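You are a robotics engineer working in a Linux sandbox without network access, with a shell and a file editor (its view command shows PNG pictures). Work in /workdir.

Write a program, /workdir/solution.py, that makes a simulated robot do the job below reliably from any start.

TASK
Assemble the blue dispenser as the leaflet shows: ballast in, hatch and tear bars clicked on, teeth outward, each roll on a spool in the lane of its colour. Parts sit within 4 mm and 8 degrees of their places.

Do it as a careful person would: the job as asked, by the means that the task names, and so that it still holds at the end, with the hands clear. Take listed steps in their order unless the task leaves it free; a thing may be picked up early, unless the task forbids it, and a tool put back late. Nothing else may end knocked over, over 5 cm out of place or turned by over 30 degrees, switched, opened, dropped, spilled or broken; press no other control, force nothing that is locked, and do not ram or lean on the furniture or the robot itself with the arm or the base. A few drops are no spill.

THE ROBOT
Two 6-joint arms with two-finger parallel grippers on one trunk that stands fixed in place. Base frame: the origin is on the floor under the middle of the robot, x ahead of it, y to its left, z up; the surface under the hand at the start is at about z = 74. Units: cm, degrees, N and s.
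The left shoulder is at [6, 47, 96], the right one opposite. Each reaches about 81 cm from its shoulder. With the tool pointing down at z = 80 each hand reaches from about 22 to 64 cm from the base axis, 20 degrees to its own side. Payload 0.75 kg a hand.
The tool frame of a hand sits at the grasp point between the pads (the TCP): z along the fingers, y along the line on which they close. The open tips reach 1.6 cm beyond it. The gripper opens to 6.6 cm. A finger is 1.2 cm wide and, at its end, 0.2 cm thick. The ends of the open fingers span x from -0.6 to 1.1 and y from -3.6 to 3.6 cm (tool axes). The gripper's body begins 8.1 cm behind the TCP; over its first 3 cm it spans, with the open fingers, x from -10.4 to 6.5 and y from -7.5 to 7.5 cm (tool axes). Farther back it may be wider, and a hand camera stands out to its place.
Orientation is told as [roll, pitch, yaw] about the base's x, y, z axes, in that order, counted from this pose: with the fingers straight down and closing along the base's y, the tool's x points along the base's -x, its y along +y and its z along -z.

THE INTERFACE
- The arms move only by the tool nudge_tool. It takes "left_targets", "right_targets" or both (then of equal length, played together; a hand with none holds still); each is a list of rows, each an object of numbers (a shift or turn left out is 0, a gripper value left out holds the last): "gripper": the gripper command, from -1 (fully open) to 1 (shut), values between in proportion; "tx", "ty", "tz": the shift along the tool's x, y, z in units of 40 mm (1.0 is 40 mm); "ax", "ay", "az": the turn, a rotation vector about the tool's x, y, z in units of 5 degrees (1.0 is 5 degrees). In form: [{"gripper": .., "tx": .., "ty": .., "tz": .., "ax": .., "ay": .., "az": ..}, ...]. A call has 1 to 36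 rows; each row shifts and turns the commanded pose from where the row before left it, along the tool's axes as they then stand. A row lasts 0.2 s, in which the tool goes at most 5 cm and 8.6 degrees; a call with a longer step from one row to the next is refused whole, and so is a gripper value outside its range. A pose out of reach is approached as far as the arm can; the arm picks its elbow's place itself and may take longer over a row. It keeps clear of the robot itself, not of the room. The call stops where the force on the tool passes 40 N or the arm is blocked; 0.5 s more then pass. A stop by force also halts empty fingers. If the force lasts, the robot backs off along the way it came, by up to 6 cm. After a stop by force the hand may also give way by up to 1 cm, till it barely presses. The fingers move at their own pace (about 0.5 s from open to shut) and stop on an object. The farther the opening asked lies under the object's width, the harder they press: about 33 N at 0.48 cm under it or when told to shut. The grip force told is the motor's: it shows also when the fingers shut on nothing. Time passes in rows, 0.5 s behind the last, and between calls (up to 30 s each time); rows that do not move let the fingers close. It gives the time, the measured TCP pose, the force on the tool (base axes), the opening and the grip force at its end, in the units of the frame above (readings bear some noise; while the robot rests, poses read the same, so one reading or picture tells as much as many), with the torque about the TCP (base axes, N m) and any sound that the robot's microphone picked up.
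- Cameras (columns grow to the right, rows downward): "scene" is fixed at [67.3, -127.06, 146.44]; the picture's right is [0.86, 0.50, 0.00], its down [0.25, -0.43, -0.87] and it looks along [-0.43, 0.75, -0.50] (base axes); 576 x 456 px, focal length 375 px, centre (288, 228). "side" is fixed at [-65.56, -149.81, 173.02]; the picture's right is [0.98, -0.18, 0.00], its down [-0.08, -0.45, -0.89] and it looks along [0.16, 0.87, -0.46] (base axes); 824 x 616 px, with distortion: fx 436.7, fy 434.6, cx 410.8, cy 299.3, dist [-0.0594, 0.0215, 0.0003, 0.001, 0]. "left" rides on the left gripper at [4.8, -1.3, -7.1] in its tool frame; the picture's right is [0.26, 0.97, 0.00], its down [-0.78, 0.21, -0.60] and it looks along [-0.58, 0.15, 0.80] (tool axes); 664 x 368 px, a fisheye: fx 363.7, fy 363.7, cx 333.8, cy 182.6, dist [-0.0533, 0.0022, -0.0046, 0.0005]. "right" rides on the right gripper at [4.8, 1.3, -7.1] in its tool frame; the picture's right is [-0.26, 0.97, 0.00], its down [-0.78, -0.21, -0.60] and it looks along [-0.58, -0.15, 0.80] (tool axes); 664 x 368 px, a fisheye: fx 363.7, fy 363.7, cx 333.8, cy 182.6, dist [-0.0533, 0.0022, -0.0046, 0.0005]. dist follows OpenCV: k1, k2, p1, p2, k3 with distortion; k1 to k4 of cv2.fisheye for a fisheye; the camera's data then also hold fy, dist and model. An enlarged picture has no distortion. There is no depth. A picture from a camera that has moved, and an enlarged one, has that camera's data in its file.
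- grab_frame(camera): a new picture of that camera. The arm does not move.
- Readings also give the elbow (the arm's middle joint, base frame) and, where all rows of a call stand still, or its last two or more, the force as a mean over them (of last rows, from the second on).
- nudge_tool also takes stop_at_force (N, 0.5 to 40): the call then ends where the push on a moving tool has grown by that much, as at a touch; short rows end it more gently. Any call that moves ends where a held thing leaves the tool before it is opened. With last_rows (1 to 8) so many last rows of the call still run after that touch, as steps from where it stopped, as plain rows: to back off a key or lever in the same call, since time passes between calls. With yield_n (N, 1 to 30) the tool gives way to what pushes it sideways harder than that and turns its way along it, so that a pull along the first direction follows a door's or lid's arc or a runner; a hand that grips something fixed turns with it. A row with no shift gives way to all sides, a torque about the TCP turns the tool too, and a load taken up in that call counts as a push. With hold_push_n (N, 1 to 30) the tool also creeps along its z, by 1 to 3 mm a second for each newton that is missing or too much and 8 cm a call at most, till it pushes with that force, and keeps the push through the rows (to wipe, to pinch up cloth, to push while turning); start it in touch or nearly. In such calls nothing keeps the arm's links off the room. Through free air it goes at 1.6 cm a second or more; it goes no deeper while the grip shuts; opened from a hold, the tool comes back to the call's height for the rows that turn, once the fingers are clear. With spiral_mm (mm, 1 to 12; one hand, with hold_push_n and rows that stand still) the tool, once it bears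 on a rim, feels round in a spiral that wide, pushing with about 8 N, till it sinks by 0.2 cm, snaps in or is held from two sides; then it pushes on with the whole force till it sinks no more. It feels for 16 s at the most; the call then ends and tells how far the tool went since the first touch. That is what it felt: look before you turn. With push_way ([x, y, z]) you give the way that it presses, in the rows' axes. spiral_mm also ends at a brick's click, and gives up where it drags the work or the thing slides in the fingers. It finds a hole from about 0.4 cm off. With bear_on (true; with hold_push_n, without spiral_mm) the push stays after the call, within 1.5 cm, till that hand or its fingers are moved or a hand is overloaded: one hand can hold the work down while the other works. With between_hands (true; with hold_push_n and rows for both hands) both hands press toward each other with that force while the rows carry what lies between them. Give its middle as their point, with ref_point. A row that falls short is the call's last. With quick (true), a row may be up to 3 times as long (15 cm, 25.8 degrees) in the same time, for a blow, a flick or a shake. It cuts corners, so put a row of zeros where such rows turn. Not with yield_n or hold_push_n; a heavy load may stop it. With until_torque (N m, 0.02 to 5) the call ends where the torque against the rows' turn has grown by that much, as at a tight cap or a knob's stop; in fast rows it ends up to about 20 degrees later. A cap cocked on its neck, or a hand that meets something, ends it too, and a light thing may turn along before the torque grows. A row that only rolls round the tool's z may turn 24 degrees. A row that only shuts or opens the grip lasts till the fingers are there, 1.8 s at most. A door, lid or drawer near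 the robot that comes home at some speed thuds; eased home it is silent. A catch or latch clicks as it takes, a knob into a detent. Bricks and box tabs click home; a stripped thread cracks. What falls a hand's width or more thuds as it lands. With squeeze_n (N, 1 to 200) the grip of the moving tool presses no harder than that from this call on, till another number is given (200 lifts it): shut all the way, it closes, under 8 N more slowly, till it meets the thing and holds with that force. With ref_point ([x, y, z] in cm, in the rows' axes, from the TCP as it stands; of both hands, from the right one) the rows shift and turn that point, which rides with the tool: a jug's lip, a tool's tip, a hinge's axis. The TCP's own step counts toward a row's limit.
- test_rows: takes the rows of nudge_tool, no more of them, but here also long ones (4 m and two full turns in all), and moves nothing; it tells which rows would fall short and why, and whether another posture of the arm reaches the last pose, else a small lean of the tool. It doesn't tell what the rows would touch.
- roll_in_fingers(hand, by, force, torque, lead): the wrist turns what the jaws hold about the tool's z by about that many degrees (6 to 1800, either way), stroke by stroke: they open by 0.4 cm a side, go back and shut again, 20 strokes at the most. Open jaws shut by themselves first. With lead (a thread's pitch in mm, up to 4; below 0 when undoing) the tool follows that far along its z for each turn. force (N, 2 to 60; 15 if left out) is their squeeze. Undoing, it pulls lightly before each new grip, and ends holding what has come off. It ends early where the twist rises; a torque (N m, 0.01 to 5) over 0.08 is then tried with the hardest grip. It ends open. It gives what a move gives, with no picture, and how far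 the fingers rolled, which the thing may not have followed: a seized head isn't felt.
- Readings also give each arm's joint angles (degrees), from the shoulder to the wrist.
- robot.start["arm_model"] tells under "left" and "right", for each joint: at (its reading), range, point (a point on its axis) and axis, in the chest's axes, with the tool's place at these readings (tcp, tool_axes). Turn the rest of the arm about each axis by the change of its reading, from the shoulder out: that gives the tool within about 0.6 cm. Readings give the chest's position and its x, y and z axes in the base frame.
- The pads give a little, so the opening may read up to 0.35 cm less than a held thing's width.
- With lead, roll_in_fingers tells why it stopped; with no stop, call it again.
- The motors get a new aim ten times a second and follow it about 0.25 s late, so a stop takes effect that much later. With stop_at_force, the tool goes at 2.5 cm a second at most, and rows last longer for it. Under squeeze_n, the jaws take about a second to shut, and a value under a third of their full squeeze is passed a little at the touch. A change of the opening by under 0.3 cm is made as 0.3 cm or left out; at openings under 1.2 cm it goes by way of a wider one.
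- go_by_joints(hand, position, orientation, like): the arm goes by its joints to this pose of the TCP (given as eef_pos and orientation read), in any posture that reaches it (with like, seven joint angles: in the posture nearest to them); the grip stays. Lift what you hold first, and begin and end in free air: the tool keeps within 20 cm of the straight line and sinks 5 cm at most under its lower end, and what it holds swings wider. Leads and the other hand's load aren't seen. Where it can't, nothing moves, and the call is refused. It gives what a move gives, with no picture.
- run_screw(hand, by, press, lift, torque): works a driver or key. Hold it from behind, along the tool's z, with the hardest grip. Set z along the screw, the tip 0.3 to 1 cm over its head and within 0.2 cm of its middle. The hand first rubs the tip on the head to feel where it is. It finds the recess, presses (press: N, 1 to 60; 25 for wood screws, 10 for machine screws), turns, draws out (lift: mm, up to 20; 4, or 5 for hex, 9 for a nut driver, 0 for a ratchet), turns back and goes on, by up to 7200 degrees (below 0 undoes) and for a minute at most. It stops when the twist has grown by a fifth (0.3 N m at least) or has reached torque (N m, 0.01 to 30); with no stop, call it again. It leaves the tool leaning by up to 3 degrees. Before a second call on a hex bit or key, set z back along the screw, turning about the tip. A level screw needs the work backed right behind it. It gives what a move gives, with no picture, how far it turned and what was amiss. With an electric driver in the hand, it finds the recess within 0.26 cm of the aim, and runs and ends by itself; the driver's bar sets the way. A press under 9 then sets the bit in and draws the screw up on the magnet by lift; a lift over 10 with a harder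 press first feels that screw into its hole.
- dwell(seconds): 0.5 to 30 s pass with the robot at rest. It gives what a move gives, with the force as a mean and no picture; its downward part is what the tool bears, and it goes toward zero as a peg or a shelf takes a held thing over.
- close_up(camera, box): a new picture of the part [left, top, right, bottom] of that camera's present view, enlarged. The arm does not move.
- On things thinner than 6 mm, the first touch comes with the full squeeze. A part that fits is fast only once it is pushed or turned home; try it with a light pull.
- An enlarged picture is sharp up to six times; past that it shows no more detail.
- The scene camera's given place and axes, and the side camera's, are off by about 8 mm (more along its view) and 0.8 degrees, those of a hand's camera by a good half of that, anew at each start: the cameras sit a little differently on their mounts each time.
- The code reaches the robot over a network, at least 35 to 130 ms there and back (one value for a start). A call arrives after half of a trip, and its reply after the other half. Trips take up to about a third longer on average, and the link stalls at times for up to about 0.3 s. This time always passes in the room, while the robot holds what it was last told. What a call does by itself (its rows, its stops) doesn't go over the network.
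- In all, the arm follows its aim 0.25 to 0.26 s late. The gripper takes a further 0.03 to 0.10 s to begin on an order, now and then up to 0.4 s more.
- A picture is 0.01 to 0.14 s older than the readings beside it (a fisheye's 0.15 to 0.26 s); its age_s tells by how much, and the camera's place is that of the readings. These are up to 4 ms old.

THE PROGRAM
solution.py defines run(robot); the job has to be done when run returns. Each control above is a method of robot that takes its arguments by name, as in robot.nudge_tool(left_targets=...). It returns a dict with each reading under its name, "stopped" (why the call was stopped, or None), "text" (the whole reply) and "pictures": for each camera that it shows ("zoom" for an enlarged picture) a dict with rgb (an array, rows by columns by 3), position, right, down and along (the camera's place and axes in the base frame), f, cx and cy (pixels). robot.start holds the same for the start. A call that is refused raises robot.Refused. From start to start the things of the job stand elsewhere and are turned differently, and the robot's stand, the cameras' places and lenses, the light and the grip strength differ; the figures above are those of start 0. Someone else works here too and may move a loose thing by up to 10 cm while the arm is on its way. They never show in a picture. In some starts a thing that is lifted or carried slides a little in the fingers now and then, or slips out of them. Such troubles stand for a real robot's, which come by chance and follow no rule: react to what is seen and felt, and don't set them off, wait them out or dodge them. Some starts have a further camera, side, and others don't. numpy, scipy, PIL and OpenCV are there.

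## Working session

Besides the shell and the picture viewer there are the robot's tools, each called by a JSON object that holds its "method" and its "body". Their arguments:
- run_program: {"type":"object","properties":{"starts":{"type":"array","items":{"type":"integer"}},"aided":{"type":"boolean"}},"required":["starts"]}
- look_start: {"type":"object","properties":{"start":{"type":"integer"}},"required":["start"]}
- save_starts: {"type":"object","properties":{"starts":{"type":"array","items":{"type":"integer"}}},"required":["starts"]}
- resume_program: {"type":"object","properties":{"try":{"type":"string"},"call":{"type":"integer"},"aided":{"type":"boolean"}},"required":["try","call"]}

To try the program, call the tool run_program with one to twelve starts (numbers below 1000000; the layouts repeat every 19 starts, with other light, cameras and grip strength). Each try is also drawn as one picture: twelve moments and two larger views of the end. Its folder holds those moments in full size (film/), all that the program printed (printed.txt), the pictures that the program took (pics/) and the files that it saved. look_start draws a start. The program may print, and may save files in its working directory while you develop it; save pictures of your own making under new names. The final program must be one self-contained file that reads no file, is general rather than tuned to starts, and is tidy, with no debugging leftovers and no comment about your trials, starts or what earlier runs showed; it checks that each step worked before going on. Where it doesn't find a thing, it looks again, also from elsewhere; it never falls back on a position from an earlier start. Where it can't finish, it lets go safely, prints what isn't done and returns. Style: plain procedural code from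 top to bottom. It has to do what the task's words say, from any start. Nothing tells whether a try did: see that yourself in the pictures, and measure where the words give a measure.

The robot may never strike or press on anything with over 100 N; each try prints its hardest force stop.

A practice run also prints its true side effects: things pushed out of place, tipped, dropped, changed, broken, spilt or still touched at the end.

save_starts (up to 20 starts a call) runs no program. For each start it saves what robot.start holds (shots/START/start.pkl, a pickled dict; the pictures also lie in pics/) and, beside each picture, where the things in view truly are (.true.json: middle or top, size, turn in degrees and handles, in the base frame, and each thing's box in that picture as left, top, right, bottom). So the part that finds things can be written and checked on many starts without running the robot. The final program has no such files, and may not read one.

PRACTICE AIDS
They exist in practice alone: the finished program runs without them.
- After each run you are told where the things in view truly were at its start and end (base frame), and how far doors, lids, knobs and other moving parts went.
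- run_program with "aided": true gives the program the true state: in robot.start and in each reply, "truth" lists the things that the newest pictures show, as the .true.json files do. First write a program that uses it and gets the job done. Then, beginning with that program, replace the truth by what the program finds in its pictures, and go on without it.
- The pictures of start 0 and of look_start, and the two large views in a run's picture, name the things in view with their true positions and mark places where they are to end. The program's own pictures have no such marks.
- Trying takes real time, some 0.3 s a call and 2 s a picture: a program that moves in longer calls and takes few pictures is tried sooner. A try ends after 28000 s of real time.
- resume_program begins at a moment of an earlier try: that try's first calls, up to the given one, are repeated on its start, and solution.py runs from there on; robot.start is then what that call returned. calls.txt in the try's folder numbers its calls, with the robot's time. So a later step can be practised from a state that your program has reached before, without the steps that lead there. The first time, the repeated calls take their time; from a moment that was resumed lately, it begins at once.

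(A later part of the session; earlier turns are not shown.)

```bash
cd /workdir && cat src/h_handle.py src/i_job.py
```

```text
# ---------------------------------------------------------------- taking, passing and putting down

def seize(thing, hand, hold, T, distance):
    """Comes in from that distance and shuts the fingers on a thing seen at T."""
    way = -T[:3, :3] @ hold["out"]
    slide(hand, T @ backed(hold, distance))
    settle(hand, T @ backed(hold, distance), 0.11, way=way)
    slide(hand, T @ backed(hold, 0.6))
    for _ in range(2):
        if (apply(T @ hold["G"], TIP) - apply(tool(hand), TIP)) @ way > 0.15:
            slide(hand, T @ hold["G"])
    width = grip(hand, 0)
    if abs(width - hold["width"]) > 0.5:
        grip(hand, hold["opening"])
        slide(hand, T @ backed(hold, distance + 2))
        raise Trouble("the fingers missed the %s" % thing["kind"])
    thing.update(hand=hand, hold=hold, in_hand=inv(tool(hand)) @ T, width=min(width, hold["width"]), fallen=False)
    ARM[hand]["holds"], ARM[OTHER[hand]]["holds"] = thing, None


def take(thing, pick):
    """Picks a thing up, unless a last look shows it to lie otherwise than the pick assumed."""
    _, hand, hold, index = pick
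    thing["T"] = expected = alike(thing["kind"], thing["T"])[index]
    park(OTHER[hand])
    travel(hand, expected @ backed(hold, 3.2), hold["opening"])
    T = see_standing(thing, close_view(hand, outline(thing)))
    if np.all(np.array(gap(expected, T)) < (0.8, 8)):
        seize(thing, hand, hold, T, 2)
        slide(hand, lifted(T @ hold["G"], 4))
        see_held(thing)


def let_go(thing, extra):
    """Opens the fingers by so much and lifts them clear; returns the hand."""
    hand = thing["hand"]
    thing["T"], thing["hand"], ARM[hand]["holds"] = where(thing), None, None
    for _ in range(3):
        if grip(hand, min(OPEN, thing["hold"]["width"] + extra)) > thing["width"] + extra / 2:
            break
    slide(hand, lifted(tool(hand), 4))
    return hand


def put_down(thing, spot):
    hand = thing["hand"]
    park(OTHER[hand])
    travel(hand, lifted(spot @ inv(thing["in_hand"]), 3))
    see_held(thing)
    slide(hand, lifted(spot @ inv(thing["in_hand"]), 0.8))
    press(hand, 3, 10)
    if where(thing)[2, 3] > spot[2, 3] + 1.0:
        raise Trouble("something is in the way of the %s" % thing["kind"])
    press(hand, 1, 6)
    let_go(thing, 1.6)
    thing["T"] = slid(spot, thing["T"])


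def pass_over(thing, T, spin, hold):
    """The other hand takes the thing over in the air, at T."""
    giver, taker, given = thing["hand"], OTHER[thing["hand"]], thing["hold"]
    park(taker)
    travel(giver, T @ inv(thing["in_hand"]))
    see_held(thing)
    travel(taker, where(thing) @ spin @ backed(hold, 5), hold["opening"])
    picture = close_view(taker, outline(thing))
    picture["screens"].append((inv(tool(giver)) @ picture["camera"], finger_planes(ARM[giver]["opening"])))
    quality, T = best_fit(refine(held_shape(thing), where(thing), picture, np.repeat((size, 4 * size), 3)) for size in (0.4, 0.7))
    if quality < SURE - 0.1:
        raise Trouble("the %s hand cannot make out the %s" % (taker, thing["kind"]))
    away = pose(6 * where(thing)[:3, :3] @ given["out"])
    seize(thing, taker, hold, T @ spin, 3)
    grip(giver, given["opening"])
    slide(giver, away @ tool(giver))
    see_held(thing)
    park(giver)


def bring(thing, goals, extra):
    """Gets a thing into a grasp that can set it in one of the goals; returns the index of that goal."""
    for other in STATE["things"]:
        if other.get("hand") and other is not thing:
            set_aside(other)
    for _ in range(12):
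        cost, pick, action, detail = plan(thing, goals, extra, standing(thing))
        if cost == np.inf and thing.get("hand"):
            set_aside(thing)
            break
        elif cost == np.inf:
            make_room(thing, goals, extra)
        elif not thing.get("hand"):
            take(thing, pick)
        elif action == "put down":
            put_down(thing, detail)
        elif action == "pass":
            pass_over(thing, *detail)
        else:
            return detail
    raise Trouble("the %s could not be brought to its place" % thing["kind"])


def move_away(thing, other):
    """Puts a thing down on a free part of the table, well away from another."""
    spots, free = free_spots(thing)
    spots = spots[free & (norm((spots - other["T"])[..., :2, 3], axis=-1) > 20)]
    spots = spots[np.argsort(norm(spots[:, :2, 3] - (42, where(thing)[1, 3]), axis=1))[:200]]
    put_down(thing, spots[bring(thing, spots, 1.6)])


def make_room(thing, goals, extra):
    """Moves away the loose part that keeps the hands from a thing."""
    for other in sorted(standing(thing), key=lambda other: gap(other["T"], thing["T"])[0])[:6]:
        if other["kind"] in PINCHES and "seat" not in other and plan(thing, goals, extra, standing(thing, other))[0] < np.inf:
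            return move_away(other, thing)
    raise Trouble("no grasp brings the %s to its place" % thing["kind"])


def set_aside(thing):
    """Lowers a held thing on to a free part of the table, however it lies in the fingers, and lets go."""
    hand, lean = thing["hand"], thing["in_hand"][:3, :3].T if thing["in_hand"][2, 2] < -0.6 else DOWN
    room = ndimage.distance_transform_edt(STATE["tabletop"] & (heights(0) <= TABLE))[::2, ::2] * CELL
    places = np.c_[PLAN[::2, ::2][room > 2], np.full(np.sum(room > 2), TABLE + 2)]
    poses = pose(places)[:, None] @ np.array([pose(axes=turn("z", yaw) @ lean) for yaw in range(0, 360, 30)])
    costs = effort(hand, poses) + strain(hand, lifted(poses, 12)) - 3 * room[room > 2].clip(0, 10)[:, None]
    park(OTHER[hand])
    travel(hand, lifted(poses[np.unravel_index(costs.argmin(), costs.shape)], 12))
    for force, rows in ((3, 30), (3, 20), (1, 6)):
        press(hand, force, rows)
    let_go(thing, 2.0)
    forget(thing)


# ---------------------------------------------------------------- setting a held thing into its seat

def miss(thing, seat):
    """How far a thing is beside and above a seat, and how far it is turned from it."""
    T = where(thing)
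    angle = np.degrees(np.arccos(min(1, abs(T[:3, 2] @ seat[:3, 2])))) if thing["kind"] in ROUND else gap(T, seat)[1]
    return norm((T - seat)[:2, 3]), (T - seat)[2, 3], angle


def see_seat(hand, thing, base, seat):
    """One picture of a thing and the base that it goes on; returns it and the seat's pose in the room."""
    picture = close_view(hand, np.vstack([outline(thing), (base["T"] @ seat)[:3, 3] + box(-4, 4, -4, 4, -1, 1)]))
    if thing.get("hand"):
        see_held(thing, picture)
    return picture, see_standing(base, picture) @ seat


def hover(thing, place, height):
    hand, P = thing["hand"], place @ inv(thing["in_hand"])
    slide(hand, lifted(P, height + 0.5))
    slide(hand, lifted(P, height))
    settle(hand, lifted(P, height), point=thing["in_hand"][:3, 3])


def surround(base, seat):
    """Points along the edges of a base round a seat, in the room."""
    edges = MODELS[base["kind"]]["points"]
    edges = edges[(norm(edges[:, :2] - seat[:2, 3], axis=1) < (6 if base["kind"] == "body" else 3.55)) & (edges[:, 2] > 1)]
    return np.vstack([apply(base["T"], edges[::1 + len(edges) // 50]) + shift for shift in circle(0.8, 0, 4)])


def shares_in_view(thing, poses, points):
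    """For each pose of the tool, the share of these points that its camera would see past the held thing."""
    arm = ARM[thing["hand"]]
    lens = dict(arm["lens"], screens=[(arm["mount"], finger_planes(thing["width"])),
                                      (inv(thing["in_hand"]) @ arm["mount"], MODELS[thing["kind"]]["planes"])])
    return in_sight(lens, apply(inv(poses @ arm["mount"]), points).reshape(-1, 3)).reshape(len(poses), -1).mean(1)


def peek(thing, base, seat, height):
    """Looks past a held thing at a seat that it is going to hide, and comes over it; returns its pose in the room."""
    hand, points = thing["hand"], surround(base, seat)
    offers = np.array([(*shift, lean) for radius in range(0, 13, 2) for up in (0, 2, 5) for lean in (0, 20, -20, 40, -40)
                       for shift in circle(radius, up, min(12, 1 + 3 * radius))])
    over = lifted(base["T"] @ seat @ inv(thing["in_hand"]), height + 2)
    poses = np.array([pose(offer[:3]) @ over @ pose(axes=turn("y", offer[3])) for offer in offers])
    own, ground = hand_points(thing["width"], thing), heights(1.5)
    costs = norm(offers / (40, 40, 40, 120), axis=1) + strain(hand, poses) / 200 + [headroom(apply(T, own), ground) < 1 for T in poses]
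    park(OTHER[hand])
    travel(hand, poses[np.argmax(shares_in_view(thing, poses, points).clip(0, 0.7) - costs)])
    place = see_standing(base, close_view(hand, np.vstack([points, (base["T"] @ seat)[:3, 3] + box(-5, 5, -5, 5, -2, 1)]))) @ seat
    travel(hand, lifted(place @ inv(thing["in_hand"]), height + 2))
    see_held(thing)
    return place


def line_up(thing, base, seat, height):
    """Holds a thing that high over its seat on a base, as seen from the hand; returns the seat's pose in the room."""
    hand, over = thing["hand"], lifted(base["T"] @ seat @ inv(thing["in_hand"]), height)
    if shares_in_view(thing, np.array([over, lifted(over, 2)]), surround(base, seat)).min() < 0.06:
        place = peek(thing, base, seat, height)
        hover(thing, place, height)
        return place
    park(OTHER[hand])
    travel(hand, lifted(over, 2))
    place = see_seat(hand, thing, base, seat)[1]
    for attempt in range(4):
        hover(thing, place, height)
        place = see_seat(hand, thing, base, seat)[1]
        beside, above, angle = miss(thing, place)
        if abs(above - height) < 0.4 and max(beside / 0.05, angle / 0.8) < 1.5 + attempt / 2:
            break
    return place


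def dip(thing, place, height):
    """Goes on straight down until a thing is that high over its place, wiggling it where it is caught on a rim."""
    slide(thing["hand"], lifted(tool(thing["hand"]), height - miss(thing, place)[1]), step=0.25)
    for radius in (0.35, 0.55):
        if miss(thing, place)[1] > height + 0.35:
            wiggle(thing["hand"], radius)
    return miss(thing, place)[1]


def sink(thing, place, mouth, depth, forces):
    """Lowers a thing into a mouth that high over its place, then with growing force until it is no more than
    depth above the place; tells whether it is."""
    for force in forces:
        dip(thing, place, min(mouth, miss(thing, place)[1] - 0.6))
        press(thing["hand"], force, 8 + int(3 * max(0, miss(thing, place)[1])))
        if miss(thing, place)[1] < depth:
            press(thing["hand"], 1, 8)
            return True
    return False


def snap_in(hand):
    """Presses harder and harder on what is under the fingers until it is heard to snap in."""
    press(hand, 4, 6)
    for force in (20, 27, 32):
        if not STATE["snapped"]:
            bear_down(hand, force)
    bear_down(hand, 6)


def click(thing, place):
    """Presses a held thing on to its place; tells whether it got there."""
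    STATE["snapped"] = False
    dip(thing, place, -0.05)
    snap_in(thing["hand"])
    return STATE["snapped"] or max(miss(thing, place)[:2]) < 0.3


def poke(point):
    """Brings the shut fingertips of one hand down on a point; returns the hand."""
    options = options_for(pokes(), pose([point + (0, 0, 0.3)]), standing())
    if not options:
        raise Trouble("no finger reaches a thing that has to be pushed")
    _, hand, hold, _ = options[0]
    park(OTHER[hand])
    travel(hand, pose(point) @ backed(hold, 2.5), 0)
    slide(hand, pose(point) @ backed(hold, 1))
    settle(hand, pose(point) @ backed(hold, 1), 0.15)
    slide(hand, pose(point) @ hold["G"], step=0.25)
    return hand


def confirm(hand, thing, base, seat, within):
    """Looks whether a thing that was let go sits in its seat."""
    picture, place = see_seat(hand, thing, base, seat)
    picture = among_others(picture, thing)
    quality, thing["T"] = best_fit(refine(thing["kind"], T, picture, UNSETTLED) for T in (place, thing["T"]))
    beside, above, angle = miss(thing, place)
    if quality < SURE - 0.1:
        forget(thing)
    if quality < SURE - 0.1 or np.hypot(beside, above) > within or angle > 5:
        thing["fallen"] = True
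        raise Trouble("the %s does not sit right" % thing["kind"])


# ---------------------------------------------------------------- the job

WELL, LID = pose((0, -5.36, 1.05)), pose((0, -5.36, 3.34))
POSTS = [pose((x, -9.525, 6.99)) for x in LANES]
AXLES = [pose((x, 3.77, 6.92), turn("y", 90)) for x in LANES]


def loose(*kinds):
    things = [thing for thing in known(*kinds) if "seat" not in thing]
    if not things:
        raise Trouble("no %s is in sight" % kinds[0])
    return sorted(things, key=lambda thing: -1 if thing.get("hand") else thing["T"][0, 3])


def empty(seat):
    return all(gap(seat, thing["seat"])[0] > 0.1 for thing in STATE["things"] if "seat" in thing)


def press_home(thing):
    """Presses with the fingertips on a part that lies on its seat but has not snapped in; returns the hand."""
    hand = poke(apply(thing["T"], (0, 0, BULK[thing["kind"]][0][3])))
    snap_in(hand)
    slide(hand, lifted(tool(hand), 4))
    grip(hand, OPEN)
    if not STATE["snapped"]:
        thing["fallen"] = True
        raise Trouble("the %s does not snap in" % thing["kind"])
    return hand


def install(thing, seats, height, extra, go_in, lift=0.0):
    """Brings a part over one of its seats in the body, sets it in by go_in, lets go and checks it."""
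    body = known("body")[0]
    for _ in range(3):
        seat = seats[bring(thing, lifted(body["T"] @ seats, lift), extra)]
        if go_in(thing, line_up(thing, body, seat, height)):
            confirm(let_go(thing, extra), thing, body, seat, 0.4)
            if go_in is click and not STATE["snapped"]:
                confirm(press_home(thing), thing, body, seat, 0.4)
            thing.update(seat=seat, T=body["T"] @ seat)
            return
        slide(thing["hand"], lifted(tool(thing["hand"]), height + 2 - miss(thing, body["T"] @ seat)[1]))
        see_held(thing)
    raise Trouble("the %s does not go in" % thing["kind"])


def enter_well(ballast, place):
    return sink(ballast, place, 2.0, 0.35, (4, 6, 9))


def fit_ballast(seat):
    install(loose("ballast")[0], alike("ballast", seat), 3.4, 0.38, enter_well, 1.25)


def fit_hatch(seat):
    install(loose("hatch")[0], alike("hatch", seat), 0.9, 1.0, click)


def fit_bar(_):
    install(loose("bar")[0], np.array([post for post in POSTS if empty(post)]), 1.0, 1.0, click)


def stand_spool(spool):
    """Moves a spool into a hole of the board, where a roll can be slipped over it, or aside if none is free."""
    board = loose("board")[0]
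    free = [hole for hole in holes() if all(norm(outline(other)[:, :2] - hole[:2, 3], axis=1).min() > 4.2
                                            and norm((other["T"] - hole)[:2, 3]) > 5 for other in standing(spool, board))]
    if not free:
        return move_away(spool, board)
    seats = inv(board["T"]) @ np.vstack([alike("spool", hole) for hole in free])
    for radius in (0.2, 0.35):
        seat = seats[bring(spool, board["T"] @ seats, 1.4)]
        place = peek(spool, board, seat, 1.3)
        for spot in pose([(0, 0, 0)] + circle(radius, 0, 6)) @ place:
            hover(spool, spot, 1.2)
            if sink(spool, spot, 0.7, 0.35, (3,)):
                hand = let_go(spool, 1.4)
                spool["T"] = board["T"] @ seat
                see_standing(spool, close_view(hand, outline(spool)))
                return
    raise Trouble("the spool does not go into the board")


def push_home(roll, spool, picture):
    """Looks whether a roll has slid all the way down its spool, and pushes on its high side until it has;
    the two then count as one reel."""
    for _ in range(4):
        fits = [refine("roll", lifted(spool["T"], height), picture, UNSETTLED) for height in (0, 0.7, 1.4, 2.1, 2.8)]
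        quality, T = best_fit(fits + [refine("roll", lifted(spool["T"], 1.8), picture, TUMBLED)])
        if quality < SURE:
            break
        roll.update(T=T, fallen=True)
        rim, flush = apply(T, circle(4.25, 1.5)), see_standing(spool, picture)[2, 3] + 1.5
        if rim[:, 2].max() < flush + 0.35:
            forget(spool)
            roll.update(kind="reel", T=spool["T"], fallen=False)
            return
        if tipped(T) > 7:
            break
        hand = poke(rim[rim[:, 2].argmax()])
        for height in (0.3, 4.5):
            slide(hand, lifted(tool(hand), flush + height - apply(tool(hand), hand_points(0))[:, 2].min()), step=0.3)
        grip(hand, OPEN)
        picture = look_at(roll["T"][:3, 3])
    raise Trouble("the roll does not slide down its spool")


def over_spool(roll, place):
    """Lowers a roll with its far side first until the inner finger nears the spool; tells whether it went on straight."""
    hand, pinch = roll["hand"], pose(roll["hold"]["point"])
    hover(roll, place @ pose((0, -0.15, 0), turn("x", 3)), 3.7)
    depth = 2.0 - apply(inv(roll["in_hand"]), hand_points(roll["width"]))[:, 2].min()
    if dip(roll, place, 2.35) > 3.3 or dip(roll, place, depth) > 2.4:
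        return False
    picture = among_others(close_view(hand, outline(roll)), roll)
    guesses = [where(roll) @ pinch @ pose(axes=turn("x", angle)) @ inv(pinch) for angle in (0, -6, -12)]
    return tipped(best_fit(refine(held_shape(roll), T, picture, UNSETTLED, T @ pinch) for T in guesses)[1]) < 6


def slip_on(roll):
    """Puts a roll on a spool that stands in the board."""
    spools, seats = [spool for spool in loose("spool") if in_hole(spool)], alike("roll", np.eye(4))
    if not spools:
        move_away(roll, loose("board")[0])
        raise Trouble("no spool stands in the board")
    for _ in range(3):
        index = bring(roll, np.vstack([lifted(spool["T"] @ seats, 2.2) for spool in spools]), 1.6)
        spool = spools[index // len(seats)]
        place = peek(roll, spool, seats[index % len(seats)], 3.5)
        if over_spool(roll, place):
            return push_home(roll, spool, close_view(let_go(roll, 1.2), outline(roll)))
        slide(roll["hand"], lifted(tool(roll["hand"]), 5.5 - miss(roll, place)[1]))
        see_held(roll)
    raise Trouble("the roll does not go over the spool")


def enter_lane(reel, place):
    """The roll goes between the walls first; then the spool, which is square in the fingers, finds its notches."""
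    if not sink(reel, place, 6.6, 4.6, (2,)):
        return False
    if miss(reel, place)[1] > 2.2:
        reel["in_hand"] = squared(reel)
        hover(reel, place, 3.0)
    return miss(reel, place)[1] < 0.4 or sink(reel, place, 2.2, 0.7, (4, 4, 5, 6))


def fit_roll(seat):
    lane = LANES.index(seat[0, 3])
    roll = min(loose("roll", "reel"), key=lambda thing: norm(thing["colour"] - STATE["lane colours"][lane]))
    if norm(roll["colour"] - STATE["lane colours"], axis=1).argmin() != lane:
        raise Trouble("no roll of this lane's colour is in sight")
    for spool in sorted(known("spool"), key=lambda spool: (not spool.get("hand"), gap(where(spool), where(roll))[0])):
        apart = np.inf if roll.get("hand") else norm((where(spool) - roll["T"])[:2, 3])
        if roll["kind"] == "reel":
            break
        if in_hole(spool) and apart < 0.6 and tipped(roll["T"]) < 7:
            push_home(roll, spool, look_at(roll["T"][:3, 3]))
        elif not in_hole(spool) and (apart < 8 or not any(map(in_hole, known("spool")))):
            stand_spool(spool)
    if roll["kind"] == "roll":
        slip_on(roll)
    install(roll, either_way_up(seat), 8.2, 1.0, enter_lane)


STEPS = [("the ballast", fit_ballast, WELL), ("the hatch", fit_hatch, LID)] + [("a tear bar", fit_bar, post) for post in POSTS] \
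    + [("the roll of lane %d" % (lane + 1), fit_roll, axle) for lane, axle in enumerate(AXLES)]


def steps_left():
    return [step for step in STEPS if empty(step[2])]


def recover():
    """Looks at what the hands hold and at the whole table again."""
    for thing in STATE["things"]:
        if thing.get("hand"):
            try:
                see_held(thing)
            except Trouble:
                set_aside(thing)
    take_stock(take_survey(whole_table()))


def attempt(step, seat):
    """Does a step, looking at everything again after each mishap."""
    for tries in range(6):
        try:
            if tries:
                recover()
            return step(seat)
        except Trouble as trouble:
            print("Looking again, as %s." % trouble)
    raise Trouble("a step failed again and again")


def run(robot):
    wake_up(robot)
    try:
        STATE["things"].append(find_body())
        learn_arms(known("body")[0])
        take_stock(take_survey(whole_table()))
        while steps_left():
            attempt(*steps_left()[0][1:])
    except (Trouble, robot.Refused) as trouble:
        print("Stopped, as %s. Not done: %s." % (trouble, ", ".join(step[0] for step in steps_left())))
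    for hand in HANDS:
        try:
            if ARM[hand]["holds"]:
                set_aside(ARM[hand]["holds"])
            park(hand)
        except (Trouble, robot.Refused) as trouble:
            print("The %s hand could not be taken away, as %s." % (hand, trouble))
```

```bash
cd /workdir && sed -n 48,78p src/b_edges.py; cat build.sh; cat dev.py; cat inj.py; cat x.py; cat mkcp.py
```

```text
        filled += np.any([(probe @ own[:, :3].T + own[:, 3]).max(1) < 0 for own in planes], axis=0)
    real = np.array(drawn) | ((np.abs(filled - 12) > 1.5) & (filled < 22))
    return {"points": points[real], "ways": ways[real], "planes": planes + [faces(solid) for solid in rounded]}


def thinned(model, keep):
    return dict(model, points=model["points"][keep], ways=model["ways"][keep])


def hidden(planes, points, eye, grazing=0.0):
    """Which points have a solid before them, or within that angle (in radians) of their line of sight."""
    result = np.zeros(len(points), bool)
    rays = eye - points
    cones = grazing * norm(rays, axis=1, keepdims=True)
    for own in planes:
        outside, rate = points @ own[:, :3].T + own[:, 3] + 0.03, rays @ own[:, :3].T - cones
        along = -outside / np.where(np.abs(rate) < 1e-9, 1e-9, rate)
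        result |= np.where(rate < 0, along, 0).max(1).clip(0) < np.where(rate >= 0, along, 1).min(1).clip(None, 1)
    return result


def fingers(opening, length, margin=0.0):
    """The two wedge-shaped fingers in the tool frame."""
    return [[(TIP[0] + x, side * (opening / 2 + y), TIP[2] - back + (0 if back else margin))
             for back in (0, length)
             for x in (0.5 + 0.192 * back + margin, -0.5 - 0.363 * back - margin)
             for y in (-0.01 + 0.101 * back - margin, 0.175 + 0.443 * back + margin)] for side in (-1, 1)]


def finger_planes(opening):
    """The fingers with their round bosses, as far as they hide things."""
#!/bin/bash
# build.sh files... : sources + dev harness + experiment
cd /workdir; cat src/[a-z]_*.py "$@" > solution.py; python3 chk.py

# ================= development harness
import pickle, time, traceback
np.set_printoptions(precision=2, suppress=True, linewidth=200)
LOG = []; SPENT = {}; T0 = time.time(); TAG = ['']
class Spy:
    def __init__(s, robot): s.r = robot; s.start = robot.start; s.Refused = robot.Refused; s.n = 0; s.reply = robot.start
    def __getattr__(s, name):
        def call(**kw):
            t0 = time.time(); r = getattr(s.r, name)(**kw); s.n += 1; SPENT[name] = SPENT.get(name, 0) + np.array([1, time.time() - t0])
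            if name not in ('grab_frame', 'close_up'):
                s.reply = r
                LOG.append(dict(kind=name, n=s.n, kw=kw, r={k: v for k, v in r.items() if k != 'pictures'}, arm={h: dict(command=np.copy(ARM[h]['command']), side=np.copy(ARM[h]['side']), q=backward(h, read_pose(r, h))) for h in HANDS}))
                extra = [l for l in r['text'].split('\n') if not l.startswith(('clock', 'left_', 'right_', 'chest', 'left joints', 'right joints', 'stops so far'))]
                if extra or r['stopped']: say('   >>', r['stopped'] or '', ' | '.join(extra)[:300])
            if r.get('truth'): STATE['truth'] = r['truth']
            return r
        return call
LINES = []
def say(*a): LINES.append('%4d ' % STATE['robot'].n + ' '.join(str(x) for x in a))
_prepared = prepared
def prepared(hand, picture):
    p = _prepared(hand, picture)
    q = {k: v for k, v in p.items() if k not in ('smooth', 'maps', 'rgb')}
    q['png'] = cv2.imencode('.jpg', p['rgb'], [cv2.IMWRITE_JPEG_QUALITY, 97, cv2.IMWRITE_JPEG_SAMPLING_FACTOR, cv2.IMWRITE_JPEG_SAMPLING_FACTOR_444])[1]
    LOG.append(dict(kind='pic', n=STATE['robot'].n, pic=q, tool=tool(hand), tag=TAG[-1], truth=STATE.get('truth'), opening=ARM[hand]['opening'], other=tool(OTHER[hand]),
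                    things=[(t['kind'], where(t), t.get('hand')) for t in STATE['things']]))
    return p
def savelog():
    pickle.dump(LOG, open('log.pkl', 'wb')); open('trace.txt', 'w').write('\n'.join(LINES) + '\n')
def checkpoint():
    pickle.dump((ARM, {k: v for k, v in STATE.items() if k not in ('robot', 'reply')}, STATE['robot'].n), open('cp_%04d.pkl' % STATE['robot'].n, 'wb'))
    say('CHECKPOINT')
_refine = refine
def refine(kind, T0, picture, spread, frame=None):
    q, T = _refine(kind, T0, picture, spread, frame)
    if picture.get('model') != 'fisheye' and TAG[-1].split(' ')[0] not in ('recover',):
        e = next(e for e in LOG[::-1] if e['kind'] == 'pic'); e.setdefault('fits', []).append((kind, T)); e.setdefault('priors', []).append((kind, T0, q))
        F = pose(T0[:3, 3]) if frame is None else frame
        if not TAG[-1].startswith('inspect'): say('     fit %-7s q=%.2f' % (kind, q), to_six(inv(F) @ T @ inv(T0) @ F))
    return q, T
def brief(x):
    if isinstance(x, dict) and 'kind' in x: return x['kind']
    if isinstance(x, dict) and 'G' in x: return 'w%.1f/t%.0f%s' % (x['width'], np.degrees(np.arccos(min(1, abs(x['G'][2, 2])))), '!' * x['rough'])
    if isinstance(x, np.ndarray) and x.shape == (4, 4): return str(x[:3, 3].round(1))
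    if isinstance(x, tuple): return '(' + ' '.join(brief(y) for y in x) + ')'
    if isinstance(x, (float, np.floating)): return '%.2f' % x
    if isinstance(x, (str, int, bool, np.bool_, np.integer)) or x is None: return str(x)
    return '.'
def traced(name, before=True, after=None):
    f = globals()[name]
    def g(*a, **k):
        if before: say(name, *map(brief, a)); TAG.append(name + ' ' + ' '.join(brief(x) for x in a[:1] if isinstance(x, dict)))
        n = STATE['robot'].n
        try: r = f(*a, **k)
        except Trouble as t: say('  !!', name, t); raise
        finally:
            if before: TAG.pop()
        if after: say('    ', name, after(r, *a), '(%d calls)' % (STATE['robot'].n - n))
        return r
    globals()[name] = g
for name in ('take', 'put_down', 'pass_over', 'line_up', 'peek', 'poke', 'push_home', 'let_go', 'confirm', 'slip_on', 'stand_spool', 'enter_lane', 'find_body', 'learn_arms', 'take_survey', 'recover', 'make_room', 'set_aside', 'move_away', 'press_home', 'over_spool'): traced(name)
traced('settle', False, lambda r, *a: '%.2f' % r)
traced('seize', False, lambda r, t, h, *a: '%.2f' % ARM[h]['opening'])
PLACE = [np.eye(4)]
def _seat(r, hand, thing, base, seat): PLACE[:] = r[1], r[1] @ inv(seat), seat; return rel(thing)
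def _peek(r, thing, base, seat, h): PLACE[:] = r, r @ inv(seat), seat; return rel(thing)
traced('peek', False, _peek)
def rel(thing):
    B = (PLACE[0] if thing['kind'] == 'roll' else known('body')[0]['T'])[:3, :3]; return '%s ang %.1f' % (B.T @ (where(thing) - PLACE[0])[:3, 3], miss(thing, PLACE[0])[2])
traced('see_seat', False, _seat)
traced('press', False, lambda r, h, f, n: '%g/%d %s F %s' % (f, n, rel(ARM[h]['holds']) if ARM[h]['holds'] else '', STATE['robot'].reply[h + '_contact_force']))
def spy_look(h):
    t = ARM[h]['holds']
    if not globals().get('CLICK_PICS') or t['kind'] != 'bar': return ''
    b = known('body')[0]; P = close_view(h, np.vstack([outline(t), where(t)[:3, 3] + box(-4, 4, -4, 4, -1, 1)]))
    q1, T = _refine('bar', where(t), among_others(P, t), 2 * IN_HAND, tool(h) @ pose(TIP)); q2, B = _refine('body', PLACE[1], among_others(P, b), ON_TOP)
    LOG[-1].update(fits=[('bar', T), ('body', B)], priors=[('bar', T, q1), ('body', B, q2)]); six = to_six(inv(B @ PLACE[2]) @ T)
    return 'SEEN %s slid %s q %.2f %.2f' % (six, to_six(inv(where(t)) @ T)[1:4], q1, q2)
_bear = bear_down
def bear_down(h, f):
    if f == 20: say('   before', spy_look(h))
    _bear(h, f); F = STATE['robot'].reply[h + '_contact_force']; say('    bear_down', f, rel(ARM[h]['holds']) if ARM[h]['holds'] else '', 'F', F, spy_look(h) if f == 20 or f > 20 and not STATE['snapped'] else '')
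traced('wiggle', False, lambda r, h, f: rel(ARM[h]['holds']))
traced('dip', False, lambda r, t, p, h: '%.2f: %s' % (h, rel(t)))
traced('take_stock', False, lambda r, *a: ' '.join('%s[%.0f,%.0f]' % (t['kind'], *where(t)[:2, 3]) for t in STATE['things']))
traced('inspect', True, lambda r, *a: '%s %s -> %s' % (a[0], a[1], [(t['kind'], to_six(t['T']).round(1), t.get('fallen')) for t in STATE['things'][-1:] if t['kind'] == a[0]]))
traced('plan', False, lambda r, *a: brief(r))
_grip = grip
def grip(hand, opening, **k):
    kind = TAG[-1].split(' ')[-1]
    if opening or kind not in ('roll', 'reel') or not globals().get('SQUASH_PICS'): return _grip(hand, opening, **k)
    t = min(known(kind), key=lambda t: norm(where(t)[:3, 3] - tool(hand)[:3, 3])); TAG.append('squash ' + TAG[-1])
    close_view(hand, outline(t)); r = _grip(hand, opening, **k); close_view(hand, outline(t)); TAG.pop()
    return r
_attempt = attempt
def attempt(step, arguments):
    checkpoint(); say('=====', step.__name__, 'real %.0f clock %s' % (time.time() - T0, STATE['robot'].reply['clock'])); return _attempt(step, arguments)
_recover = recover
def recover():
    checkpoint()
    if globals().get('STOP_AT_RECOVER', 99) <= STATE.setdefault('recovers', 0): raise RuntimeError('too many recoveries')
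    STATE['recovers'] += 1
    return _recover()
def restore(robot):
    import base64, zlib
    arm, state, n = pickle.loads(zlib.decompress(base64.b64decode(CP)))
    ARM.update(arm); STATE.update(snapped=False, tabletop=np.zeros(GRID, bool)); STATE.update(state); STATE['robot'] = Spy(robot); STATE['robot'].n = n; take_readings(robot.start)
_run = run
def run(robot):
    try:
        if 'CP' in globals():
            restore(robot)
            if 'experiment' in globals(): return experiment()
            if len(STATE['things']) == 1: take_stock(take_survey(whole_table()))
            for _ in range(globals().get('COUNT', 8)):
                if steps_left(): attempt(*steps_left()[0][1:])
        else: _run(Spy(robot))
    except Exception:
        tb = traceback.format_exc(); say(tb); print(*[l for l in tb.split('\n') if 'File' in l][-2:], tb.split('\n')[-2])
    finally:
        say('END real %.0f cpu %.0f' % (time.time() - T0, time.process_time()), SPENT); savelog(); print('seated', sum('seat' in t for t in STATE['things']), 'calls', STATE['robot'].n, 'real %.0f' % (time.time() - T0))
BODIES = [[48.7, 1.8, 48.2, 18.8], [52.6, -4.6, 49.1, 13.2], [50.1, -2.2, 55.2, 15.0], [47.0, -9.1, 46.8, 7.7], [50.7, -0.3, 53.4, 16.1], [52.4, -20.2, 46.9, -3.3], [56.8, -13.8, 48.0, 6.6], [53.1, 4.9, 41.9, 20.3], [38.7, -7.8, 44.7, 9.0], [42.9, -0.1, 38.9, 15.1], [53.5, 0.6, 42.9, 19.2], [42.4, -6.0, 48.5, 10.0], [49.9, -14.9, 47.9, 5.0], [47.5, -0.7, 51.7, 16.7], [52.4, 7.1, 47.8, 25.2], [42.1, -10.0, 49.2, 6.3], [42.3, -4.4, 47.6, 11.1], [44.4, -8.2, 44.3, 14.2], [41.9, 2.3, 46.4, 19.5]]

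# drops on purpose, to practise the recovery: (kind, parts seated so far, phase)
def layout():
    if 'layout' not in STATE: STATE['layout'] = int(norm(np.array(BODIES) - np.r_[known('body')[0]['T'][:2, 3], known('board')[0]['T'][:2, 3]], axis=1).argmin())
    return STATE['layout']
def due(hand, phase):
    t = ARM[hand]['holds']
    if not t: return False
    key = (t['kind'], sum('seat' in x for x in STATE['things']), phase)
    if key in DROPS.get(layout(), ()) and key not in STATE.setdefault('dropped', []):
        STATE['dropped'].append(key); return True
def drop(hand):
    say('DROP', STATE['dropped'][-1], where(ARM[hand]['holds'])[:3, 3]); _grip(hand, min(OPEN, ARM[hand]['opening'] + 0.9)); _grip(hand, 0); say('DROP FAILED')
_slide = slide
def slide(hand, T, *a, **k):
    r = _slide(hand, T, *a, **k)
    if due(hand, {'take': 'lift', 'line_up': 'over', 'over_spool': 'over', 'stand_spool': 'over'}.get(TAG[-1].split(' ')[0])): drop(hand)
    return r
_follow = follow
def follow(hand, path, *a, **k):
    if len(path) > 5 and TAG[-1].split(' ')[0] in ('line_up', 'peek', 'pass_over', 'put_down') and due(hand, 'carry' if TAG[-1] != 'line_up reel' else 'late'):
        _follow(hand, path[:len(path) // 3], *a, **k); drop(hand)
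    return _follow(hand, path, *a, **k)

STOP_AT_RECOVER = 3
def squash(roll):
    global SQUASH
    h = roll['hand']; P = among_others(close_view(h, outline(roll)), roll); pinch = pose(roll['hold']['point']); old = SQUASH; out = []
    for k in (0.96, 0.97, 0.98, 0.99, 1.0):
        SQUASH = pose((0, 4.6, 0.8), np.diag([1, k, 1])) @ pose((0, -4.6, -0.8))
        q, T = _refine('pinched roll', where(roll), P, np.array([.1, .03, .05, 3, 3, 1]), where(roll) @ pinch)
        q = fit(MODELS['pinched roll'], P, inv(P['camera']) @ T, np.full(6, 0.01), (2, 2))[0]
        out.append('%.2f:%.2f/%.1f' % (k, q, to_six(inv(where(roll)) @ T)[3]))
    SQUASH = old
    return ' '.join(out)
def both(roll, spool, seat):
    h = roll['hand']; P = close_view(h, outline(roll)); pinch = pose(roll['hold']['point'])
    q1, T = best_fit(_refine('roll', where(roll) @ pinch @ pose(axes=turn('x', a)) @ inv(pinch), among_others(P, roll), UNSETTLED, where(roll) @ pinch) for a in (0, -7))
    q2, S = _refine('spool', spool['T'], among_others(P, spool), np.array([.3, .3, .15, 1, 1, 1]))
    LOG[-1].update(fits=[('roll', T), ('spool', S)], priors=[('roll', T, q1), ('spool', S, q2)])
    six = to_six(inv(S @ seat) @ T); move(spool, S)
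    return S @ seat, '[%5.2f %5.2f %4.2f |%3.0f %3.0f q%.1f]' % (*six[:5], q2)
def trials(roll):
    spools, seats = [s for s in loose('spool') if in_hole(s)], alike('roll', np.eye(4))
    index = bring(roll, np.vstack([lifted(s['T'] @ seats, 2.2) for s in spools]), 1.6)
    spool, seat = spools[index // len(seats)], seats[index % len(seats)]; h = roll['hand']
    place = peek(roll, spool, seat, 3.5); TAG.append('trial')
    hover(roll, place, 4.2)
    for f in (200, 20, 12, 8):
        grip(h, 0, squeeze_n=f); say('TRIAL squeeze', f, ARM[h]['opening'], STATE['robot'].reply[h + '_grasp_force'], squash(roll))
    for dx, dy, f in [(0, 0, 12), (0, 0, 8), (0, .15, 10), (0, -.15, 10), (.15, 0, 10), (-.15, 0, 10), (0, .3, 10), (0, -.3, 10), (.3, 0, 10), (0, 0, 10)]:
        grip(h, 0, squeeze_n=f)
        hover(roll, place @ pose((dx, dy, 0)), 3.6)
        place, t0 = both(roll, spool, seat); out = [t0]
        for height in (2.35, 1.65):
            slide(h, lifted(tool(h), height - miss(roll, place)[1]), step=0.25)
            out.append('%.2f' % miss(roll, place)[1]); place, t = both(roll, spool, seat); out.append(t)
        grip(h, 0, squeeze_n=200)
        slide(h, lifted(tool(h), 4.5 - miss(roll, place)[1])); see_held(roll); place = both(roll, spool, seat)[0]
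        say('TRIAL', h[0], '%5.2f %5.2f %d' % (dx, dy, f), *out)
    TAG.pop()
def experiment():
    trials(min(loose('roll'), key=lambda t: norm(t['colour'] - STATE['lane colours'][0])))
import sys,glob,zlib,base64
f=glob.glob(f'runs/{int(sys.argv[1]):03d}_start{sys.argv[3] if len(sys.argv)>3 else "*"}/cp_{int(sys.argv[2]):04d}.pkl')[0]
open('cp.py','w').write('\nCP = %r\n'%base64.b64encode(zlib.compress(open(f,'rb').read())))
```

```bash
cd /workdir && cat th.py; cat t9.py; cat off2.py; cat tr.sh; cat pv.py; ls runs | tail -30; cat fake.py
```

```text
exec(open('ts.py').read().split("if __name__")[0])
KN=(('body', 'body'), ('weight', 'ballast'), ('hatch', 'hatch'), ('tear', 'bar'), ('board', 'board'), ('roll', 'roll'), ('axle', 'spool'))
def truths(s):
    o=[]
    for t in lay.truth(s%19):
        k=[b for a,b in KN if a in t['name'] and 'bundle' not in t['name']]
        if k: o.append((k[0],np.array(t['centre']),t['yaw'],t['name']))
    return o
exec(open('th.py').read())
L=setup_run('27',31,234)
roll=[t for t in STATE['things'] if t.get('hand')][0]
print(to_six(roll['in_hand']),to_six(inv(roll['hold']['G'])))
for n in (234,279):
    e=[e for e in L if e['kind']=='pic' and e['n']==n][0];p=pic(e);ARM['right']['q']=p['q'];T0=e['priors'][0][1]
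    p=screened(p,[roll]);print(p['q'],T0[:3,3],where(roll)[:3,3])
    F=sorted([refine('spool',pose((x,y,0))@T0,p,ON_TOP*(1,1,3,1,1,1)) for x in (-1.2,0,1.2) for y in (-1.2,0,1.2)],key=lambda f:-f[0])
    print([(round(q,2),T[:3,3]) for q,T in F[:3]])
    sp=dict(kind='spool',T=T0);print(shares_in_view(roll,e['tool'][None],surround(sp,np.eye(4))))
# all peeks: share vs q
rows=[]
for s in (21,22,25,26,27,29,31,32,33):
    L=setup_run('27',s)
    for e in L:
        if e['kind']=='pic' and str(e['tag']).startswith('peek') and e['priors'][0][0] in('body','board','spool') and e['priors'][0][0]!=e['tag'].split()[1]:
            k,W,h=[t for t in e['things'] if t[2]][0];pr=e['priors'][0];th=dict(kind=k,hand=h,in_hand=inv(e['tool'])@W,width=e['opening'])
            i=int(np.argmax([p[2] for p in e['priors']]))
            sh=shares_in_view(th,e['tool'][None],surround(dict(kind='spool',T=pr[1]),np.eye(4)))[0] if pr[0]=='spool' else -1
            rows.append('%d:%d %s %.2f q%.2f d%.1f'%(s,e['n'],pr[0][:3],sh,e['priors'][i][2],gap(pr[1],e['fits'][i][1])[0]))
print(' | '.join(rows))
exec(open('th.py').read())
def setup(s):
    STATE.clear();STATE.update(things=[],random=np.random.default_rng(0))
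    for h in HANDS: ARM[h]=dict(calibration=np.array([np.zeros(6),FLEX,np.zeros(6)]),holds=None,opening=6.6,q=np.array([0,0,90,0,90,0.]))
    seen=[]
    for k,c,yaw,name in truths(s):
        z=c[2] if k in ROUND else 74.13 if k=='body' else 74
        t=dict(kind=k,T=flat(c[0],c[1],yaw,z),name=name)
        if k=='bar': t['T']=t['T']@pose((0,.3,0))
        if k=='roll': t['lane']=['cream','purple','red'].index(name.split()[0])
        STATE['things'].append(t)
    STATE['clutter']=TABLE+np.where(PLAN[...,0]<18.5,9.5,0.)
    STATE['tabletop']=footprint(np.vstack([outline(t) for t in standing()]))
def tl(o): return '%s%d/%d%s'%(o[1][0],round(np.degrees(np.arccos(min(1,abs(o[2]['G'][2,2]))))),round(o[2]['width']*10),'!'*o[2]['rough'])
def sim(t,goals,things,extra):
    out=[]
    for _ in range(8):
        try:
            c,pick,act,arg=plan(t,goals,extra,standing(t))
            if c==np.inf: raise Trouble('inf')
        except Trouble as e: t['hand']=None;return ' '.join(out)+' NONE %s'%e
        if not t.get('hand'):
            out.append('%s(%.0f)'%(tl(pick),pick[0]));t.update(hand=pick[1],hold=pick[2],in_hand=inv(pick[2]['G']));continue
        if act=='place':
            T=goals[arg]@inv(t['in_hand']);out.append('=%.0f/%.0f'%(np.degrees(np.arccos(-T[2,2])),effort(t['hand'],T)));t['T']=goals[arg];t['hand']=None;return ' '.join(out)
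        if act=='put down': t['T']=arg;t['hand']=None;out.append('>[%d,%d]'%tuple(arg[:2,3]))
        else:
            t0=time.time()
            try: T,spin,hold=arg
            except Trouble as e: t['hand']=None;return ' '.join(out)+' NOMEET'
            g=t['hand'];o=OTHER[g]
            out.append('pass[%d,%d,%d top%.0f s%.0f,%.0f]'%(*T[:3,3],np.degrees(np.arccos((T@spin)[2,1])),strain(g,T@inv(t['in_hand'])),strain(o,T@spin@hold['G'])))
            t.update(hand=o,hold=hold,in_hand=inv(hold['G']))
    t['hand']=None
    return ' '.join(out)+' LOOP'
if __name__=='__main__':
  for s in map(int,sys.argv[1:]):
    t0=time.time();setup(s);body=known('body')[0];B=body['T'];o=[]
    t=known('ballast')[0];o.append('W '+sim(t,alike('ballast',B@pose((0,-5.36,2.3))),standing(t),.4));t['T']=B@pose((0,-5.36,1.05))
    t=known('hatch')[0];o.append('H '+sim(t,alike('hatch',B@pose((0,-5.36,3.34))),standing(t),1.0))
    left=list(LANES)
    for t in sorted(known('bar'),key=lambda t:t['T'][0,3]):
        G=np.array([B@pose((x,-9.525,6.99)) for x in left]);o.append('B '+sim(t,G,standing(t),.8));left.pop(int(norm(G[:,:3,3]-t['T'][:3,3],axis=1).argmin()))
    board=known('board')[0]
    for t in sorted(known('roll'),key=lambda t:t['lane']):
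        S=[x for x in known('spool') if x['T'][2,3]>76.5]
        if not S:
            sp=known('spool')[0];G=np.vstack([alike('spool',board['T']@pose((0,y,2.7))) for y in HOLES]);o.append('S '+sim(sp,G,standing(sp),1));S=[sp]
        G=np.vstack([alike('roll',lifted(x['T'],1.3)) for x in S]);o.append('\n    R '+sim(t,G,standing(t),1.5))
        sp=min(S,key=lambda x:norm(x['T'][:2,3]-t['T'][:2,3]));STATE['things']=standing(sp);t['kind']='reel';t['T']=sp['T']
        G=either_way_up(B@pose((LANES[t['lane']],3.77,6.92),turn('y',90)));o.append('L '+sim(t,G,standing(t),1.0))
    print(s,'%.0fs'%(time.time()-t0),' | '.join(o),flush=True)
#!/bin/bash
# tr.sh RUN START FROM TO
f=$(ls -d runs/$(printf %03d $1)_start$2)/trace.txt
grep -v ">>  stops so far" $f | sed 's/ | stops so far.*//; s/ (1 calls)//; s/ (0 calls)//; s/  */ /g' | awk -v a=${3:-0} -v b=${4:-99999} '$1>=a && $1<=b' | cut -c1-170
exec(open('/workdir/ld.py').read())
import argparse
p=argparse.ArgumentParser();p.add_argument('run');p.add_argument('-t',default='');p.add_argument('-n',default='');p.add_argument('-S',default=None);p.add_argument('-c',type=int,default=4);p.add_argument('-s',type=int,default=400);p.add_argument('-o',default='v/a.png');p.add_argument('-g',type=float,default=.75)
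a=p.parse_args();L=load(a.run,a.S);ims=[]
def want(n):
    if not a.n: return True
    for w in a.n.split(','):
        lo,hi=(w.split('-')*2)[:2]
        if int(lo)<=n<=int(hi): return True
for e in L:
    if e['kind']=='pic' and any(t in str(e['tag']) for t in a.t.split(',')) and want(e['n']):
        P=pic(e);im=bgr(P,a.g)
        for kind,T in {k:T for (k,T),_ in sorted(zip(e.get('fits',[]),e.get('priors',[])),key=lambda x:x[1][2])}.items(): draw(MODELS[kind],P,inv(P['camera'])@T,im)
        cv2.putText(im,'%d %s %s'%(e['n'],P['hand'][0],e['tag']),(4,24),0,.8,(0,255,255),2);ims.append(im)
mont(ims,a.o,a.c,a.s);print(len(ims))
024_start7
024_start8
024_start9
025_start0
025_start1
025_start10
025_start11
025_start14
025_start15
025_start16
025_start17
025_start18
025_start4
025_start5
025_start7
026_start7
027_start21
027_start22
027_start23
027_start25
027_start26
027_start27
027_start28
027_start29
027_start31
027_start32
027_start33
027_start36
028_start22
029_start22
# dry run of single functions with a perfect stand-in robot, to catch slips of the pen
exec(open('th.py').read())
def setup(run,s,cp):
    L=setup_run(run,s,cp)
    for h in HANDS:
        if ARM[h]['lens']['rgb'] is None: ARM[h]['lens']['rgb']=np.zeros((368,664,0))
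    return L
def nudge(hand,rows,**o):
    a=ARM[hand];a['q']=a['command'].copy()
    if 'gripper' in rows[0]: a['opening']=(1-rows[0]['gripper'])*3.3
    if o: print('   nudge',o)
def follow(hand,path,opening=None,**o):
    ARM[hand]['q']=ARM[hand]['command']=np.array(path[-1]);print('  go',hand,tool(hand)[:3,3],tool(hand)[:3,2],len(path))
    if opening is not None: ARM[hand]['opening']=opening
def settle(*a,**k): return 0
def close_view(*a,**k): return None
def see_held(*a,**k): pass
def see_standing(t,p): return t['T']
```

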